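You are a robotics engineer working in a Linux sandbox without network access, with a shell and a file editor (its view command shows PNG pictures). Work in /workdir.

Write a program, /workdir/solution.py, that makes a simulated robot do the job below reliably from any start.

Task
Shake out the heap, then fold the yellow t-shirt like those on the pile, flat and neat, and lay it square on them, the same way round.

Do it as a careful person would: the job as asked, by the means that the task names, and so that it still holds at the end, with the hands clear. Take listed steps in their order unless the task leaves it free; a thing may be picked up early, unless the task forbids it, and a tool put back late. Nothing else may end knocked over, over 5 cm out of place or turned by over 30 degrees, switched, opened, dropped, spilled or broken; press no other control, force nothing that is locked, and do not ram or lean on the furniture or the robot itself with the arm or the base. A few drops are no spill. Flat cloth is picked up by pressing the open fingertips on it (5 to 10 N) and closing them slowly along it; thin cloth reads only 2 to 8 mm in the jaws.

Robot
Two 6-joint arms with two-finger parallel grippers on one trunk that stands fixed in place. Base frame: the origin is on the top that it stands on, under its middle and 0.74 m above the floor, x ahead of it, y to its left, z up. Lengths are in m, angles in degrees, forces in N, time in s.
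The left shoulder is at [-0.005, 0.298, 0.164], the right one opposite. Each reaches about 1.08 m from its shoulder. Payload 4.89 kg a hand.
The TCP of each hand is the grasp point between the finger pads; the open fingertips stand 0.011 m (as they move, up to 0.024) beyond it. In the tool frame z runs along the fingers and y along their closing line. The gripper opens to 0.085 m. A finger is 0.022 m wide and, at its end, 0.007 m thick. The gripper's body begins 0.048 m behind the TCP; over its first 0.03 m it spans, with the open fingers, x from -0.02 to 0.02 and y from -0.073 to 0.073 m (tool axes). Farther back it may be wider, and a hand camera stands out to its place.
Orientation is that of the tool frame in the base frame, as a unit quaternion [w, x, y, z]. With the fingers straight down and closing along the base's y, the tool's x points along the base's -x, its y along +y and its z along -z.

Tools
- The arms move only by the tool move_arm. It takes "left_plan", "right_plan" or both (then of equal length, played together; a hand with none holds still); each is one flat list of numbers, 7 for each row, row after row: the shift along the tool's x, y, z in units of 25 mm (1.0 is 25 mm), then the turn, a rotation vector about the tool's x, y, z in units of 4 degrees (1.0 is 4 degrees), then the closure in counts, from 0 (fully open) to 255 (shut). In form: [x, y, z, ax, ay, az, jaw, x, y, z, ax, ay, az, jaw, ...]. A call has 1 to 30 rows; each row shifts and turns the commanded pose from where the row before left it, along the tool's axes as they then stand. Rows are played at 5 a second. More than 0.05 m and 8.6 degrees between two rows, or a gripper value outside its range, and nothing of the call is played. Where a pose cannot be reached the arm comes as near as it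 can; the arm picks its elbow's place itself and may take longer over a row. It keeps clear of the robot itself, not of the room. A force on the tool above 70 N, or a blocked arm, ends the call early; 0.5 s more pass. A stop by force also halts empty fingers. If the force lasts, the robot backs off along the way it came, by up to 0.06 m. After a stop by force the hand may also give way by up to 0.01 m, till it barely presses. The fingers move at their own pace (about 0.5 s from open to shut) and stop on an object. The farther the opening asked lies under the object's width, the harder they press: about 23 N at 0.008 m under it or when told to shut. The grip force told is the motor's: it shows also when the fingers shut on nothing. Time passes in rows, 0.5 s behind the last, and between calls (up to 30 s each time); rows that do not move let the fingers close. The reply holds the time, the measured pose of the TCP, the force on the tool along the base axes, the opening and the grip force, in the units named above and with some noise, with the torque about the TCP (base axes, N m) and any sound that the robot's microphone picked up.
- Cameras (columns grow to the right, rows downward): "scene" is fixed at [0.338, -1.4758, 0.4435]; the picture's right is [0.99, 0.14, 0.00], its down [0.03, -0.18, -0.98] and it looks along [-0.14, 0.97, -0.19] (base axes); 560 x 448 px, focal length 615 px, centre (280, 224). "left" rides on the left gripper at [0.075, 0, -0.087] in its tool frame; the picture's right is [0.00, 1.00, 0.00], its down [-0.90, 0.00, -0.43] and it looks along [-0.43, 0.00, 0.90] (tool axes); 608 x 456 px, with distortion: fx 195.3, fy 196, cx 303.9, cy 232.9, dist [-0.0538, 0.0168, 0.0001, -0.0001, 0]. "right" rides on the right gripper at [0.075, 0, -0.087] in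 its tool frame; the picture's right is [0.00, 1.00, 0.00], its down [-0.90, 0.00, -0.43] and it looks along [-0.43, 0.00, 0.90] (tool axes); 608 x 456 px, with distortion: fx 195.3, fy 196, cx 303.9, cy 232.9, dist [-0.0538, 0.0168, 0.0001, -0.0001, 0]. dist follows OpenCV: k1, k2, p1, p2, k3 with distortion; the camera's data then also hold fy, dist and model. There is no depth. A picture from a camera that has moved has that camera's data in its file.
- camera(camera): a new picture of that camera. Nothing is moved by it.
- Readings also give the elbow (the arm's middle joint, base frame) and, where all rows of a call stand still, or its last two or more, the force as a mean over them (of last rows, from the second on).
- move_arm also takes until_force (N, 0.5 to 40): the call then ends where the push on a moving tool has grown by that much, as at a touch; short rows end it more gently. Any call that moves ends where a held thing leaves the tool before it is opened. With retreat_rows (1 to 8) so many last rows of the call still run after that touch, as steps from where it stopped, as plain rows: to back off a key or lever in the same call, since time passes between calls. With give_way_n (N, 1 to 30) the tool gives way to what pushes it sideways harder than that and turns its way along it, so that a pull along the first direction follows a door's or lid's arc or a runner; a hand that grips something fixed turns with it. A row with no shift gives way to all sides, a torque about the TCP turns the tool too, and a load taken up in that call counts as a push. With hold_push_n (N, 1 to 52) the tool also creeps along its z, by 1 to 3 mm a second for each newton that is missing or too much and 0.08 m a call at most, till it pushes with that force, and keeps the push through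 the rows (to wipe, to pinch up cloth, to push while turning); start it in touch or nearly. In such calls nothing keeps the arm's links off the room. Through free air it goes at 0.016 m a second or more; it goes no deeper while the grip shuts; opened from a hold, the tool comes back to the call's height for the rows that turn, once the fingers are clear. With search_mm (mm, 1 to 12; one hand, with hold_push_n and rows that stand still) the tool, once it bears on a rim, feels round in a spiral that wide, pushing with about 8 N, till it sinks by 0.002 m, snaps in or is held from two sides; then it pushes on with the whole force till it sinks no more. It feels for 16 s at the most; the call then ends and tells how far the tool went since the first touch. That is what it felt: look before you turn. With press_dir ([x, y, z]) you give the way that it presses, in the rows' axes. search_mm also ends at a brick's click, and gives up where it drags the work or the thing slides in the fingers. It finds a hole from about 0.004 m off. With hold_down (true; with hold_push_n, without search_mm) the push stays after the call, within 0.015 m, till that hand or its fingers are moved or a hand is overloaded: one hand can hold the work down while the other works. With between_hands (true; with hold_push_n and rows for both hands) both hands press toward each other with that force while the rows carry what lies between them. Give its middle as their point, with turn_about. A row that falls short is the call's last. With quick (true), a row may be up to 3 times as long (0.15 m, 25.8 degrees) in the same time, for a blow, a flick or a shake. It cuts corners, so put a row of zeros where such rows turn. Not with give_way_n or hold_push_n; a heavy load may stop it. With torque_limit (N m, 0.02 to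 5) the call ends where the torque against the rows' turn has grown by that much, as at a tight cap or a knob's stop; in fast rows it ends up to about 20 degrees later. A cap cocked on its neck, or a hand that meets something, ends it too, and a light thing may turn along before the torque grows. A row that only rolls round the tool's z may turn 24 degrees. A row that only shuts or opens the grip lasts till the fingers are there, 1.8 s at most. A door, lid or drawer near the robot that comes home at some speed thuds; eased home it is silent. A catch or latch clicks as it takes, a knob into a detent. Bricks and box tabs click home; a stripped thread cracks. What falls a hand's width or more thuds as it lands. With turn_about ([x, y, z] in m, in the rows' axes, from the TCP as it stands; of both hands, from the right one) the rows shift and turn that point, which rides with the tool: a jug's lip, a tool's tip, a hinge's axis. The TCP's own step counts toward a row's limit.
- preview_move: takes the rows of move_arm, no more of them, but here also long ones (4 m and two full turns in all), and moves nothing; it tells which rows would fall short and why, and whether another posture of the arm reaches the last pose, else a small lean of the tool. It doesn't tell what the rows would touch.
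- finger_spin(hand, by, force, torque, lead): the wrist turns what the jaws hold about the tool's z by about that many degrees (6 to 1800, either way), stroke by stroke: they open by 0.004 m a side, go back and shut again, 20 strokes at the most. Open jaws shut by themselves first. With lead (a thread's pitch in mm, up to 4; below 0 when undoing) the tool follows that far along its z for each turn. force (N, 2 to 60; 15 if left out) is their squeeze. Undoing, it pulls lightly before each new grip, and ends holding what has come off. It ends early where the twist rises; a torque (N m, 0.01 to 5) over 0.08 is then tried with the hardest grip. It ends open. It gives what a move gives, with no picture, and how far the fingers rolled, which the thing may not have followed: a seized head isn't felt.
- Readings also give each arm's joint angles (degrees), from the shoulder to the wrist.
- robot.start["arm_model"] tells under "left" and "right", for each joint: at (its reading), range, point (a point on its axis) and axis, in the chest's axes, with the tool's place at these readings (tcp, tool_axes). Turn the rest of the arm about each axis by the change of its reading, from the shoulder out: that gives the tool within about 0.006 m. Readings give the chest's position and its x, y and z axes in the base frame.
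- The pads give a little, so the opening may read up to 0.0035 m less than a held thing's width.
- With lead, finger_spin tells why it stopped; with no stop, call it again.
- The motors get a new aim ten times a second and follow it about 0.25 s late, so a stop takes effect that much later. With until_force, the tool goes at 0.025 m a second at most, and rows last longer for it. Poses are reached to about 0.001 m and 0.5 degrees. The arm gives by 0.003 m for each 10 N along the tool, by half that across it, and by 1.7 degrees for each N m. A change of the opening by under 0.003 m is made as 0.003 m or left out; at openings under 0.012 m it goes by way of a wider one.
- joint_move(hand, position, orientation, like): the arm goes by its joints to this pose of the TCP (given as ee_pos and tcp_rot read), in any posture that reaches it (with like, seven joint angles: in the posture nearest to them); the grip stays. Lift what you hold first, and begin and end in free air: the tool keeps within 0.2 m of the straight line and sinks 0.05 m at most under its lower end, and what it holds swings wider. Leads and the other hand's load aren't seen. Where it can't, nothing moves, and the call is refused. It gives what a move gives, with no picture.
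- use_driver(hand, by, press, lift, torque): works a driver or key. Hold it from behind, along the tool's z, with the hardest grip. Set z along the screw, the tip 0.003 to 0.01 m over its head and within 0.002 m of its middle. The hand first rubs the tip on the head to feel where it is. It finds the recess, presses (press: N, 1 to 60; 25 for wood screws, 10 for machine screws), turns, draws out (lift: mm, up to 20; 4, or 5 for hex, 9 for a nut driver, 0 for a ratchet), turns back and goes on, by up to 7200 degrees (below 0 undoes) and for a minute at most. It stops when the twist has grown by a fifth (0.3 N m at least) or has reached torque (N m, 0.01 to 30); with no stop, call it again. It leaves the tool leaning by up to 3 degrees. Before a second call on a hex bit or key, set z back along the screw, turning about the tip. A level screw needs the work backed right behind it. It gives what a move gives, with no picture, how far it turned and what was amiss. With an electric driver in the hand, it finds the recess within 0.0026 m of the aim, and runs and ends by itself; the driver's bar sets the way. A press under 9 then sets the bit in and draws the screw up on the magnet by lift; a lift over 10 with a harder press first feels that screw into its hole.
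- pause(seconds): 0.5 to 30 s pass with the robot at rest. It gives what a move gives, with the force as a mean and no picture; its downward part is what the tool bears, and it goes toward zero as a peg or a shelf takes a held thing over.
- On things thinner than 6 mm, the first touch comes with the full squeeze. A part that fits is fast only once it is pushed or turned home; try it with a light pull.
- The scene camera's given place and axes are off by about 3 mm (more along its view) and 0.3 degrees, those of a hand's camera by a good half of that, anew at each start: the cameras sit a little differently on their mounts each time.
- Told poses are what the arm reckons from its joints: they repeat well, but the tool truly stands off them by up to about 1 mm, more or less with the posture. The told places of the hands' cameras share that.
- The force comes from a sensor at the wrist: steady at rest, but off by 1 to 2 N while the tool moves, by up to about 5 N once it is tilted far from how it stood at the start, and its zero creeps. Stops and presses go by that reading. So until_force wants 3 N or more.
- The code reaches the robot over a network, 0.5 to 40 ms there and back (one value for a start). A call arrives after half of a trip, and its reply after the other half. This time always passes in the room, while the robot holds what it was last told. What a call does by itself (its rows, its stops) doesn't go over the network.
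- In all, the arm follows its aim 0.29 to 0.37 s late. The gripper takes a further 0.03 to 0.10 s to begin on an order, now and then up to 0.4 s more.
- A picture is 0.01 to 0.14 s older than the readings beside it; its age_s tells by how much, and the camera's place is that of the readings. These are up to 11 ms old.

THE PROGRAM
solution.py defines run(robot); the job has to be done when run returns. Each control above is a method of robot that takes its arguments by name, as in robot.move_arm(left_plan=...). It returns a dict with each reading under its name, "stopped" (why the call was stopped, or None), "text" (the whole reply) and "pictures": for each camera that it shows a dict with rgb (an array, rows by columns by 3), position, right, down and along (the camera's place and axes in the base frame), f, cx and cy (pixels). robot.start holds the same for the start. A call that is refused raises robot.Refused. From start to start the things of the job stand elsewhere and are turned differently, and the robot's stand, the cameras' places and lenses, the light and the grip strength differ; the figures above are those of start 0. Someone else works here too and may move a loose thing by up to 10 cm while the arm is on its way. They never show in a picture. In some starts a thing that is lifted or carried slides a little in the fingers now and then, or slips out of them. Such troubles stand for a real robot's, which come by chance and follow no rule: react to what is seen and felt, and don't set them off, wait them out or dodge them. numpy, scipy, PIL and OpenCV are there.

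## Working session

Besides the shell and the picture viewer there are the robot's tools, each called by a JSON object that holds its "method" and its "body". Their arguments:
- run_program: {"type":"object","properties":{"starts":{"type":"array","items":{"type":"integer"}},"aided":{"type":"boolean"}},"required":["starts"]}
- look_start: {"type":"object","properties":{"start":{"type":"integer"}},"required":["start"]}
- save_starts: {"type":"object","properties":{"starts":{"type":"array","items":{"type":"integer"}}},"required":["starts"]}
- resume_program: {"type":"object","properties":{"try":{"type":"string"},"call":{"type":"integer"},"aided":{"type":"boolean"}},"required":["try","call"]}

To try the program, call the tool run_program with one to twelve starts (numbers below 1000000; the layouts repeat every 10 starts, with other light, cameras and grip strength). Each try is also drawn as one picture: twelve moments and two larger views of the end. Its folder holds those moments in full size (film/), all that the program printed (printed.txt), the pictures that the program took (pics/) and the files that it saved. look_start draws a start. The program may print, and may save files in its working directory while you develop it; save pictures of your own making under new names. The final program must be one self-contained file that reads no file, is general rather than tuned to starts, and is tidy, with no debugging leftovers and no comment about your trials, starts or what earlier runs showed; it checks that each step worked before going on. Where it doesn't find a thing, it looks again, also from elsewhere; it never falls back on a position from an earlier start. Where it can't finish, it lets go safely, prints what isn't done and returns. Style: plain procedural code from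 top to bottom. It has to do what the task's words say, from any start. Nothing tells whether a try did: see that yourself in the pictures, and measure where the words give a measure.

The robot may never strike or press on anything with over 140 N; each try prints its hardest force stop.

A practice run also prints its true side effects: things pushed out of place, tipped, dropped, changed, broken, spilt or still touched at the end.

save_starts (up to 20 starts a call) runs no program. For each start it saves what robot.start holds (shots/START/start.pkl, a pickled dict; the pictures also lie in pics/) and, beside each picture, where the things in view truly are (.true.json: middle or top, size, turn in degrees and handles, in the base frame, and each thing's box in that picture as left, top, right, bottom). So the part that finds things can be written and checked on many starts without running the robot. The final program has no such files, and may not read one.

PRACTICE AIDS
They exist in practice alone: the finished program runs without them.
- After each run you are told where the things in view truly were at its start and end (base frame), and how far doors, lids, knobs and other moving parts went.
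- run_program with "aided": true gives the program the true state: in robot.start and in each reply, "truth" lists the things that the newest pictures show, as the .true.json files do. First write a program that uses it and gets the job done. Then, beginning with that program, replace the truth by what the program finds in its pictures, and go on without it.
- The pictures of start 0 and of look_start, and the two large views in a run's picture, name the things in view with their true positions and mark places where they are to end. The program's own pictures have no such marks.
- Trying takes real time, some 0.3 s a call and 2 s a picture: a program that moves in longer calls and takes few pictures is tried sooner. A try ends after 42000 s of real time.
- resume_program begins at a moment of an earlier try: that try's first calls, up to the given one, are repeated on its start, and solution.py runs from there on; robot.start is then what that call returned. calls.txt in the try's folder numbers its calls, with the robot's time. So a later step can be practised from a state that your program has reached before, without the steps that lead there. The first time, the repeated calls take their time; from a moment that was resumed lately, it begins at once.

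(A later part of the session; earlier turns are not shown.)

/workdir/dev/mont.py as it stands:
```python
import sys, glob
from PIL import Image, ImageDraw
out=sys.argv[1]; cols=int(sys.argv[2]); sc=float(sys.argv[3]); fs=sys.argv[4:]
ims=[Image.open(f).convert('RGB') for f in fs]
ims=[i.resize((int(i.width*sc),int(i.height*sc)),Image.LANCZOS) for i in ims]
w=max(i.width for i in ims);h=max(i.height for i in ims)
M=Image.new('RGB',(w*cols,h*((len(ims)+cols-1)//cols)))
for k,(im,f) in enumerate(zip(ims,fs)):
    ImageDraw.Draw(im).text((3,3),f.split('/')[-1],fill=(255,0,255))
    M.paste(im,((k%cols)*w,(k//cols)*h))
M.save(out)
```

{"method": "run_program", "body": {"starts": [2,9,5,7], "aided": true}}

```text
start 2: the program ran to its end; ended at 21 s after 15 calls; force stops 0; side effects: sample tee is still touched; picture: runs/005_start2/film.png
truly, at the start (base frame, m): yellow t-shirt middle [0.166, -0.209, 0.03], its own corners (two of the hem, then the upper outer ends) [[0.203, -0.225, 0.001], [0.151, -0.228, 0.001], [0.053, -0.229, 0.001], [0.206, -0.15, 0.001]], the middle of its top edge [0.147, -0.223, 0.046], 20% lying open
truly, at the end (base frame, m): yellow t-shirt middle [0.395, 0.051, 0.529], its own corners (two of the hem, then the upper outer ends) [[0.409, 0.119, 0.425], [0.413, 0.045, 0.436], [0.43, -0.051, 0.483], [0.338, 0.057, 0.422]], the middle of its top edge [0.405, 0.014, 0.593], 14% lying open

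     right [0.1997, -0.8995, 0.4005] q [-0.001, 0.499, 0.867, -0.002] F [0.3, 0.9, -0.7] open 0.0852 0.1 J [-89.2, -1.0, 0.0, 83.2, 82.3, 90.2, -29.3]
25.42971158027649
b t=8.1 stop None
     left [0.1663, -0.209, 0.0502] q [0.0, 0.001, 1.0, 0.0] F [-0.3, 0.3, 0.6] open 0.0852 0.2 J [68.3, 30.1, 0.0, 97.5, 127.7, 90.0, 68.2]
     right [0.1996, -0.8995, 0.4005] q [-0.001, 0.499, 0.867, -0.002] F [0.6, 0.6, -0.9] open 0.0852 0.0 J [-89.2, -1.0, 0.0, 83.2, 82.3, 90.2, -29.3]
104.61743640899658
c t=11.2 stop None
     left [0.1662, -0.2093, 0.0503] q [0.001, 0.0, 1.0, 0.0] F [-0.2, -0.2, 2.3] open 0.0092 32.0 J [68.3, 30.1, 0.0, 97.5, 127.6, 90.1, 68.3]
     right [0.1996, -0.8995, 0.4005] q [-0.001, 0.499, 0.867, -0.002] F [0.4, 0.4, -0.7] open 0.0852 0.1 J [-89.2, -1.0, 0.0, 83.2, 82.3, 90.2, -29.3]
237.57824754714966
d t=13.8 stop None
     left [0.2514, -0.1494, 0.2993] q [0.0, 0.001, 1.0, 0.0] F [-0.1, 0.0, -1.0] open 0.0092 31.9 J [58.5, 12.9, 0.0, 82.4, 95.4, 90.1, 58.5]
     right [0.1997, -0.8995, 0.4005] q [-0.001, 0.499, 0.867, -0.002] F [0.4, 0.3, -0.7] open 0.0852 0.1 J [-89.2, -1.0, 0.0, 83.2, 82.3, 90.2, -29.3]
332.492027759552
e t=17.9 stop None
     left [0.3991, 0.0499, 0.5993] q [0.0, 0.001, 1.0, 0.0] F [0.1, 0.1, -0.8] open 0.0092 31.6 J [32.1, 12.6, 0.0, 35.3, 48.0, 90.0, 32.0]
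     right [0.4015, -0.4502, 0.3007] q [0.598, -0.379, -0.38, -0.595] F [1.2, 3.5, -2.0] open 0.0852 0.1 J [-54.6, 23.2, 0.0, 110.4, 13.7, 58.5, -16.6]
471.65570974349976
[{'name': 'yellow t-shirt', 'centre': [0.397, 0.054, 0.531], 'corners': [[0.395, -0.02, 0.463], [0.5, 0.052, 0.514], [0.409, 0.122, 0.479], [0.284, 0.039, 0.49]], 'top_z': 0.62, 'own_corners': [[0.47, 0.033, 0.43], [0.392, 0.036, 0.438], [0.29, 0.017, 0.491], [0.4, 0.112, 0.426]], 'lies_open': 0.15, 'neck': [0.364, 0.046, 0.597]}]
[{'name': 'yellow t-shirt', 'centre': [0.395, 0.051, 0.529], 'corners': [[0.408, -0.057, 0.482], [0.468, 0.045, 0.46], [0.396, 0.154, 0.508], [0.328, 0.065, 0.476]], 'top_z': 0.621, 'own_corners': [[0.41, 0.119, 0.425], [0.413, 0.045, 0.436], [0.43, -0.051, 0.483], [0.338, 0.057, 0.422]], 'lies_open': 0.14, 'neck': [0.405, 0.014, 0.593]}]
f t=21.2 stop None
     left [0.3999, 0.0502, 0.6005] q [0.001, 0.708, -0.706, -0.002] F [0.1, 0.3, -0.9] open 0.0084 30.8 J [31.9, 13.1, 0.0, 34.3, 47.1, 89.9, 122.0]
     right [0.4014, -0.4503, 0.3007] q [-0.595, 0.381, 0.379, 0.598] F [1.1, 3.2, -1.6] open 0.0852 0.0 J [-54.8, 22.9, 0.0, 110.6, 13.8, 58.3, -16.8]
597.3207304477692

start 9: the program ran to its end; ended at 21 s after 15 calls; force stops 0; side effects: sample tee is still touched; picture: runs/005_start9/film.png
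truly, at the start (base frame, m): yellow t-shirt middle [0.137, -0.201, 0.03], its own corners (two of the hem, then the upper outer ends) [[0.145, -0.272, 0.002], [0.139, -0.217, 0.001], [0.239, -0.165, 0.001], [0.062, -0.261, 0.001]], the middle of its top edge [0.164, -0.115, 0.004], 20% lying open
truly, at the end (base frame, m): yellow t-shirt middle [0.405, 0.057, 0.532], its own corners (two of the hem, then the upper outer ends) [[0.447, 0.089, 0.476], [0.408, 0.066, 0.519], [0.375, 0.144, 0.495], [0.451, 0.0, 0.37]], the middle of its top edge [0.361, 0.101, 0.479], 13% lying open
tilt: [-30.5, 67.3]
b t=8.1 stop None
     left [0.1365, -0.2013, 0.0501] q [0.0, 0.0, 1.0, 0.0] F [0.2, -0.2, 1.1] open 0.0851 0.4 J [70.6, 28.8, 0.0, 99.7, 128.5, 90.0, 70.6]
     right [0.2003, -0.9004, 0.3993] q [0.001, 0.498, 0.867, 0.0] F [0.3, -0.2, -0.2] open 0.0851 0.0 J [-89.3, -0.9, 0.0, 83.2, 82.4, 89.9, -29.6]
112.9109001159668
   >> head pan, tilt: [-30.5, 67.3]
c t=11.2 stop None
     left [0.1365, -0.2008, 0.0509] q [-0.001, 0.0, 1.0, 0.002] F [0.2, 0.4, 3.3] open 0.0152 25.2 J [70.6, 28.8, 0.0, 99.6, 128.1, 90.0, 70.7]
     right [0.2003, -0.9004, 0.3993] q [0.001, 0.498, 0.867, 0.0] F [0.2, 0.1, -0.3] open 0.0851 0.0 J [-89.3, -0.9, 0.0, 83.2, 82.4, 89.9, -29.6]
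241.90155005455017
   >> head pan, tilt: [-30.5, 67.3]
d t=14.0 stop None
     left [0.2497, -0.1483, 0.2983] q [-0.002, 0.0, 1.0, 0.002] F [0.0, -0.1, -1.0] open 0.0145 24.2 J [58.6, 12.9, 0.0, 82.6, 95.3, 90.0, 58.7]
     right [0.2003, -0.9004, 0.3992] q [0.001, 0.498, 0.867, 0.0] F [0.4, 0.0, -0.1] open 0.0851 0.1 J [-89.3, -0.9, 0.0, 83.2, 82.4, 89.9, -29.6]
347.30709171295166
   >> head pan, tilt: [-30.5, 67.3]
e t=18.2 stop None
     left [0.3987, 0.0511, 0.5992] q [-0.001, 0.0, 1.0, 0.001] F [-0.1, -0.3, -0.4] open 0.0145 24.6 J [31.9, 12.6, 0.0, 35.3, 47.7, 90.0, 32.0]
     right [0.4019, -0.4509, 0.3009] q [-0.594, 0.381, 0.378, 0.599] F [2.2, 0.2, -0.6] open 0.0851 0.2 J [-54.8, 23.1, 0.0, 110.5, 13.6, 58.2, -17.0]
488.08180809020996
[{'name': 'yellow t-shirt', 'centre': [0.405, 0.045, 0.536], 'corners': [[0.34, -0.011, 0.388], [0.493, 0.036, 0.537], [0.484, 0.108, 0.548], [0.326, 0.063, 0.583]], 'top_z': 0.617, 'own_corners': [[0.434, 0.002, 0.478], [0.413, 0.043, 0.521], [0.495, 0.072, 0.496], [0.339, 0.004, 0.381]], 'lies_open': 0.13, 'neck': [0.447, 0.089, 0.482]}]
   >> head pan, tilt: [-30.5, 67.3]
[{'name': 'yellow t-shirt', 'centre': [0.405, 0.057, 0.532], 'corners': [[0.388, -0.024, 0.578], [0.465, 0.001, 0.372], [0.409, 0.145, 0.536], [0.338, 0.125, 0.545]], 'top_z': 0.619, 'own_corners': [[0.447, 0.088, 0.476], [0.408, 0.066, 0.519], [0.375, 0.144, 0.495], [0.451, 0.0, 0.37]], 'lies_open': 0.13, 'neck': [0.361, 0.101, 0.479]}]
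f t=21.4 stop None
     left [0.4007, 0.0498, 0.6006] q [-0.001, -0.706, 0.708, -0.001] F [-0.2, -0.2, -1.0] open 0.014 22.8 J [31.9, 12.9, 0.0, 34.6, 47.6, 89.9, 121.7]
     right [0.4018, -0.4509, 0.3008] q [-0.594, 0.381, 0.379, 0.599] F [2.3, 0.1, -0.8] open 0.0851 0.0 J [-54.8, 23.0, 0.0, 110.5, 13.7, 58.2, -16.9]
607.918622970581

start 5: the program ran to its end; ended at 21 s after 15 calls; force stops 0; side effects: sample tee is still touched; picture: runs/005_start5/film.png
truly, at the start (base frame, m): yellow t-shirt middle [0.166, -0.209, 0.03], its own corners (two of the hem, then the upper outer ends) [[0.203, -0.225, 0.001], [0.151, -0.228, 0.001], [0.053, -0.229, 0.001], [0.206, -0.15, 0.001]], the middle of its top edge [0.147, -0.223, 0.046], 20% lying open
truly, at the end (base frame, m): yellow t-shirt middle [0.394, 0.05, 0.516], its own corners (two of the hem, then the upper outer ends) [[0.426, 0.083, 0.369], [0.387, 0.049, 0.438], [0.384, -0.057, 0.487], [0.342, 0.05, 0.412]], the middle of its top edge [0.397, 0.021, 0.581], 13% lying open
, 122.5, 90.0, 68.3]
     right [0.2, -0.8997, 0.3995] q [0.001, 0.5, 0.866, 0.002] F [0.1, -0.4, 0.2] open 0.0851 0.1 J [-89.4, -0.9, 0.0, 83.2, 82.2, 89.8, -29.4]
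23.942968130111694
b t=8.2 stop None
     left [0.1658, -0.2096, 0.0504] q [0.0, 0.0, 1.0, 0.0] F [-0.2, 0.8, 1.5] open 0.0851 0.1 J [68.3, 30.1, 0.0, 97.5, 127.6, 90.0, 68.3]
     right [0.2, -0.8997, 0.3994] q [0.001, 0.5, 0.866, 0.002] F [0.0, -0.3, 0.2] open 0.0851 0.1 J [-89.4, -0.9, 0.0, 83.2, 82.2, 89.8, -29.4]
96.95842480659485
c t=11.6 stop None
     left [0.1664, -0.2094, 0.0511] q [-0.001, 0.0, 1.0, 0.0] F [-0.4, 0.1, 2.8] open 0.0099 40.9 J [68.3, 30.1, 0.0, 97.4, 127.5, 89.9, 68.3]
     right [0.2, -0.8997, 0.3994] q [0.001, 0.5, 0.866, 0.002] F [0.1, -0.5, 0.2] open 0.0851 0.1 J [-89.4, -0.9, 0.0, 83.2, 82.2, 89.8, -29.4]
238.36064910888672
d t=14.0 stop None
     left [0.2497, -0.1497, 0.2994] q [-0.001, 0.0, 1.0, 0.0] F [-0.2, 0.6, -0.6] open 0.0099 40.6 J [58.7, 13.0, 0.0, 82.4, 95.3, 90.0, 58.7]
     right [0.2, -0.8997, 0.3994] q [0.001, 0.5, 0.866, 0.002] F [0.1, -0.3, 0.3] open 0.0851 0.0 J [-89.4, -0.9, 0.0, 83.2, 82.2, 89.8, -29.4]
332.0260365009308
e t=18.0 stop None
     left [0.3998, 0.0492, 0.6002] q [-0.001, 0.0, 1.0, 0.0] F [0.3, 0.0, -0.3] open 0.0099 40.7 J [32.0, 13.0, 0.0, 34.7, 47.6, 90.0, 32.1]
     right [0.3992, -0.4502, 0.2986] q [0.599, -0.381, -0.379, -0.593] F [-1.2, 3.5, 3.6] open 0.0851 0.2 J [-54.9, 23.1, 0.0, 110.8, 14.2, 58.7, -16.1]
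466.4472143650055
[{'name': 'yellow t-shirt', 'centre': [0.398, 0.055, 0.519], 'corners': [[0.33, -0.006, 0.47], [0.492, 0.006, 0.431], [0.472, 0.085, 0.564], [0.296, 0.079, 0.501]], 'top_z': 0.62, 'own_corners': [[0.427, 0.018, 0.372], [0.395, 0.061, 0.441], [0.287, 0.066, 0.497], [0.399, 0.109, 0.415]], 'lies_open': 0.14, 'neck': [0.375, 0.051, 0.582]}]
[{'name': 'yellow t-shirt', 'centre': [0.394, 0.05, 0.516], 'corners': [[0.37, -0.05, 0.491], [0.45, -0.018, 0.465], [0.436, 0.148, 0.427], [0.363, 0.127, 0.556]], 'top_z': 0.619, 'own_corners': [[0.426, 0.083, 0.369], [0.387, 0.049, 0.438], [0.384, -0.057, 0.487], [0.342, 0.05, 0.412]], 'lies_open': 0.13, 'neck': [0.397, 0.021, 0.581]}]
f t=21.1 stop None
     left [0.3996, 0.0495, 0.6004] q [0.001, -0.707, 0.707, 0.001] F [0.5, 0.8, 0.2] open 0.0091 37.9 J [32.0, 13.0, 0.0, 34.6, 47.5, 90.0, 122.1]
     right [0.3993, -0.4509, 0.2983] q [0.597, -0.383, -0.379, -0.595] F [-0.6, 3.9, 2.9] open 0.0851 0.0 J [-55.0, 23.0, 0.0, 110.9, 14.3, 58.5, -16.1]
581.3038182258606

start 7: the program ran to its end; ended at 22 s after 15 calls; force stops 0; side effects: sample tee is still touched; picture: runs/005_start7/film.png
truly, at the start (base frame, m): yellow t-shirt middle [0.137, -0.201, 0.03], its own corners (two of the hem, then the upper outer ends) [[0.145, -0.272, 0.002], [0.139, -0.217, 0.001], [0.239, -0.165, 0.001], [0.062, -0.261, 0.001]], the middle of its top edge [0.164, -0.114, 0.004], 20% lying open
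truly, at the end (base frame, m): yellow t-shirt middle [0.406, 0.058, 0.532], its own corners (two of the hem, then the upper outer ends) [[0.446, 0.087, 0.472], [0.406, 0.068, 0.516], [0.375, 0.141, 0.493], [0.449, 0.0, 0.371]], the middle of its top edge [0.361, 0.101, 0.482], 13% lying open
]
     right [0.2009, -0.8998, 0.3999] q [0.0, 0.5, 0.866, 0.0] F [0.0, -0.2, -0.2] open 0.0853 0.0 J [-89.2, -0.9, 0.0, 83.2, 82.3, 90.0, -29.2]
37.046470403671265
b t=8.9 stop None
     left [0.1367, -0.2008, 0.0511] q [0.0, 0.001, 1.0, 0.0] F [-0.2, -0.3, 0.8] open 0.0853 0.0 J [70.6, 28.7, 0.0, 99.7, 128.5, 90.0, 70.5]
     right [0.2009, -0.8998, 0.3999] q [0.0, 0.5, 0.866, 0.0] F [-0.2, -0.2, -0.4] open 0.0853 0.1 J [-89.2, -0.9, 0.0, 83.2, 82.3, 90.0, -29.2]
112.18804168701172
c t=11.9 stop None
     left [0.1375, -0.2008, 0.0519] q [-0.001, 0.0, 1.0, -0.001] F [-0.5, 0.2, 2.6] open 0.014 38.5 J [70.5, 28.6, 0.0, 99.8, 128.4, 89.9, 70.5]
     right [0.2009, -0.8998, 0.3999] q [0.0, 0.5, 0.866, 0.0] F [0.1, 0.3, -0.3] open 0.0853 0.0 J [-89.2, -0.9, 0.0, 83.2, 82.3, 90.0, -29.2]
249.57243609428406
d t=14.5 stop None
     left [0.2501, -0.1504, 0.2976] q [-0.001, 0.001, 1.0, -0.001] F [-0.2, -0.4, -0.8] open 0.0135 37.8 J [58.6, 13.0, 0.0, 82.6, 95.7, 89.9, 58.6]
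     right [0.2009, -0.8998, 0.3999] q [0.0, 0.5, 0.866, 0.0] F [0.0, 0.1, -0.5] open 0.0853 0.2 J [-89.2, -0.9, 0.0, 83.2, 82.3, 90.0, -29.2]
359.1944909095764
e t=18.6 stop None
     left [0.3994, 0.0504, 0.6001] q [-0.001, 0.001, 1.0, -0.001] F [-0.1, -0.6, -1.0] open 0.0135 38.3 J [31.9, 12.7, 0.0, 35.1, 47.8, 89.8, 31.8]
     right [0.3983, -0.4491, 0.3006] q [0.597, -0.381, -0.379, -0.595] F [1.7, 2.1, 0.8] open 0.0853 0.0 J [-54.9, 22.7, 0.0, 111.1, 14.0, 58.6, -16.3]
500.0735523700714
[{'name': 'yellow t-shirt', 'centre': [0.405, 0.043, 0.537], 'corners': [[0.338, -0.016, 0.391], [0.502, 0.045, 0.54], [0.489, 0.102, 0.543], [0.343, 0.084, 0.571]], 'top_z': 0.617, 'own_corners': [[0.429, -0.001, 0.477], [0.414, 0.042, 0.519], [0.492, 0.071, 0.494], [0.337, 0.0, 0.384]], 'lies_open': 0.13, 'neck': [0.447, 0.088, 0.484]}]
[{'name': 'yellow t-shirt', 'centre': [0.406, 0.058, 0.532], 'corners': [[0.39, -0.024, 0.579], [0.463, 0.001, 0.372], [0.398, 0.152, 0.536], [0.343, 0.134, 0.542]], 'top_z': 0.619, 'own_corners': [[0.446, 0.087, 0.472], [0.406, 0.068, 0.516], [0.375, 0.141, 0.493], [0.449, 0.0, 0.371]], 'lies_open': 0.13, 'neck': [0.361, 0.101, 0.482]}]
f t=21.7 stop None
     left [0.4005, 0.05, 0.6009] q [-0.002, 0.708, -0.706, -0.001] F [-0.1, -0.5, -0.5] open 0.0127 34.5 J [32.1, 13.1, 0.0, 34.4, 47.4, 90.3, 122.2]
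     right [0.3987, -0.4492, 0.3006] q [0.598, -0.381, -0.379, -0.595] F [1.8, 2.7, 0.8] open 0.0853 0.1 J [-54.8, 22.8, 0.0, 110.9, 14.0, 58.6, -16.3]
622.181236743927
```

```bash
cd /workdir; cut -c1-420 runs/005_start2/printed.txt | head -20; ls -l --time-style=full-iso runs/005_start*/{printed.txt,solution.py}; python3 dev/mont.py /tmp/a.png 3 1 runs/005_start2/pics/0{0[1-9],[1-9][0-9]}*.png  runs/005_start9/pics/0{0[1-9],[1-9][0-9]}*.png
```

```text
{'stopped': None, 'text': 'every row is in reach', 'every row is in reach': '', 'truth': [{'name': 'yellow t-shirt', 'centre': [0.166, -0.209, 0.03], 'corners': [[0.17, -0.314, 0.003], [0.258, -0.209, 0.007], [0.193, -0.104, 0.03], [0.043, -0.23, 0.023]], 'top_z': 0.097, 'own_corners': [[0.203, -0.225, 0.001], [0.151, -0.228, 0.001], [0.053, -0.229, 0.001], [0.206, -0.15, 0.001]], 'lies_open': 0.2, 'neck': [0.147, -0
a t=5.8 stop None
     left [0.1654, -0.2088, 0.0902] q [0.0, 0.001, 1.0, 0.0] F [0.1, -0.2, 0.3] open 0.0852 0.1 J [68.3, 27.0, 0.0, 95.5, 122.5, 90.0, 68.3]
     right [0.1997, -0.8995, 0.4005] q [-0.001, 0.499, 0.867, -0.002] F [0.3, 0.9, -0.7] open 0.0852 0.1 J [-89.2, -1.0, 0.0, 83.2, 82.3, 90.2, -29.3]
25.42971158027649
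b t=8.1 stop None
     left [0.1663, -0.209, 0.0502] q [0.0, 0.001, 1.0, 0.0] F [-0.3, 0.3, 0.6] open 0.0852 0.2 J [68.3, 30.1, 0.0, 97.5, 127.7, 90.0, 68.2]
     right [0.1996, -0.8995, 0.4005] q [-0.001, 0.499, 0.867, -0.002] F [0.6, 0.6, -0.9] open 0.0852 0.0 J [-89.2, -1.0, 0.0, 83.2, 82.3, 90.2, -29.3]
104.61743640899658
c t=11.2 stop None
     left [0.1662, -0.2093, 0.0503] q [0.001, 0.0, 1.0, 0.0] F [-0.2, -0.2, 2.3] open 0.0092 32.0 J [68.3, 30.1, 0.0, 97.5, 127.6, 90.1, 68.3]
     right [0.1996, -0.8995, 0.4005] q [-0.001, 0.499, 0.867, -0.002] F [0.4, 0.4, -0.7] open 0.0852 0.1 J [-89.2, -1.0, 0.0, 83.2, 82.3, 90.2, -29.3]
237.57824754714966
d t=13.8 stop None
     left [0.2514, -0.1494, 0.2993] q [0.0, 0.001, 1.0, 0.0] F [-0.1, 0.0, -1.0] open 0.0092 31.9 J [58.5, 12.9, 0.0, 82.4, 95.4, 90.1, 58.5]
     right [0.1997, -0.8995, 0.4005] q [-0.001, 0.499, 0.867, -0.002] F [0.4, 0.3, -0.7] open 0.0852 0.1 J [-89.2, -1.0, 0.0, 83.2, 82.3, 90.2, -29.3]
332.492027759552
e t=17.9 stop None
     left [0.3991, 0.0499, 0.5993] q [0.0, 0.001, 1.0, 0.0] F [0.1, 0.1, -0.8] open 0.0092 31.6 J [32.1, 12.6, 0.0, 35.3, 48.0, 90.0, 32.0]
     right [0.4015, -0.4502, 0.3007] q [0.598, -0.379, -0.38, -0.595] F [1.2, 3.5, -2.0] open 0.0852 0.1 J [-54.6, 23.2, 0.0, 110.4, 13.7, 58.5, -16.6]
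-rw-r--r-- 1 agent agent 3417 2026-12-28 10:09:13.675019044 +0000 runs/005_start2/printed.txt
-rw-r--r-- 1 agent agent 4206 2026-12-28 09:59:14.139039202 +0000 runs/005_start2/solution.py
-rw-r--r-- 1 agent agent 3396 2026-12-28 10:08:56.971018468 +0000 runs/005_start5/printed.txt
-rw-r--r-- 1 agent agent 4206 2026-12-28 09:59:13.266604115 +0000 runs/005_start5/solution.py
-rw-r--r-- 1 agent agent 3421 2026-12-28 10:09:44.263020098 +0000 runs/005_start7/printed.txt
-rw-r--r-- 1 agent agent 4206 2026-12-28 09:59:19.793771869 +0000 runs/005_start7/solution.py
-rw-r--r-- 1 agent agent 3745 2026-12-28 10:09:29.533393563 +0000 runs/005_start9/printed.txt
-rw-r--r-- 1 agent agent 4206 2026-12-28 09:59:19.329526396 +0000 runs/005_start9/solution.py
```

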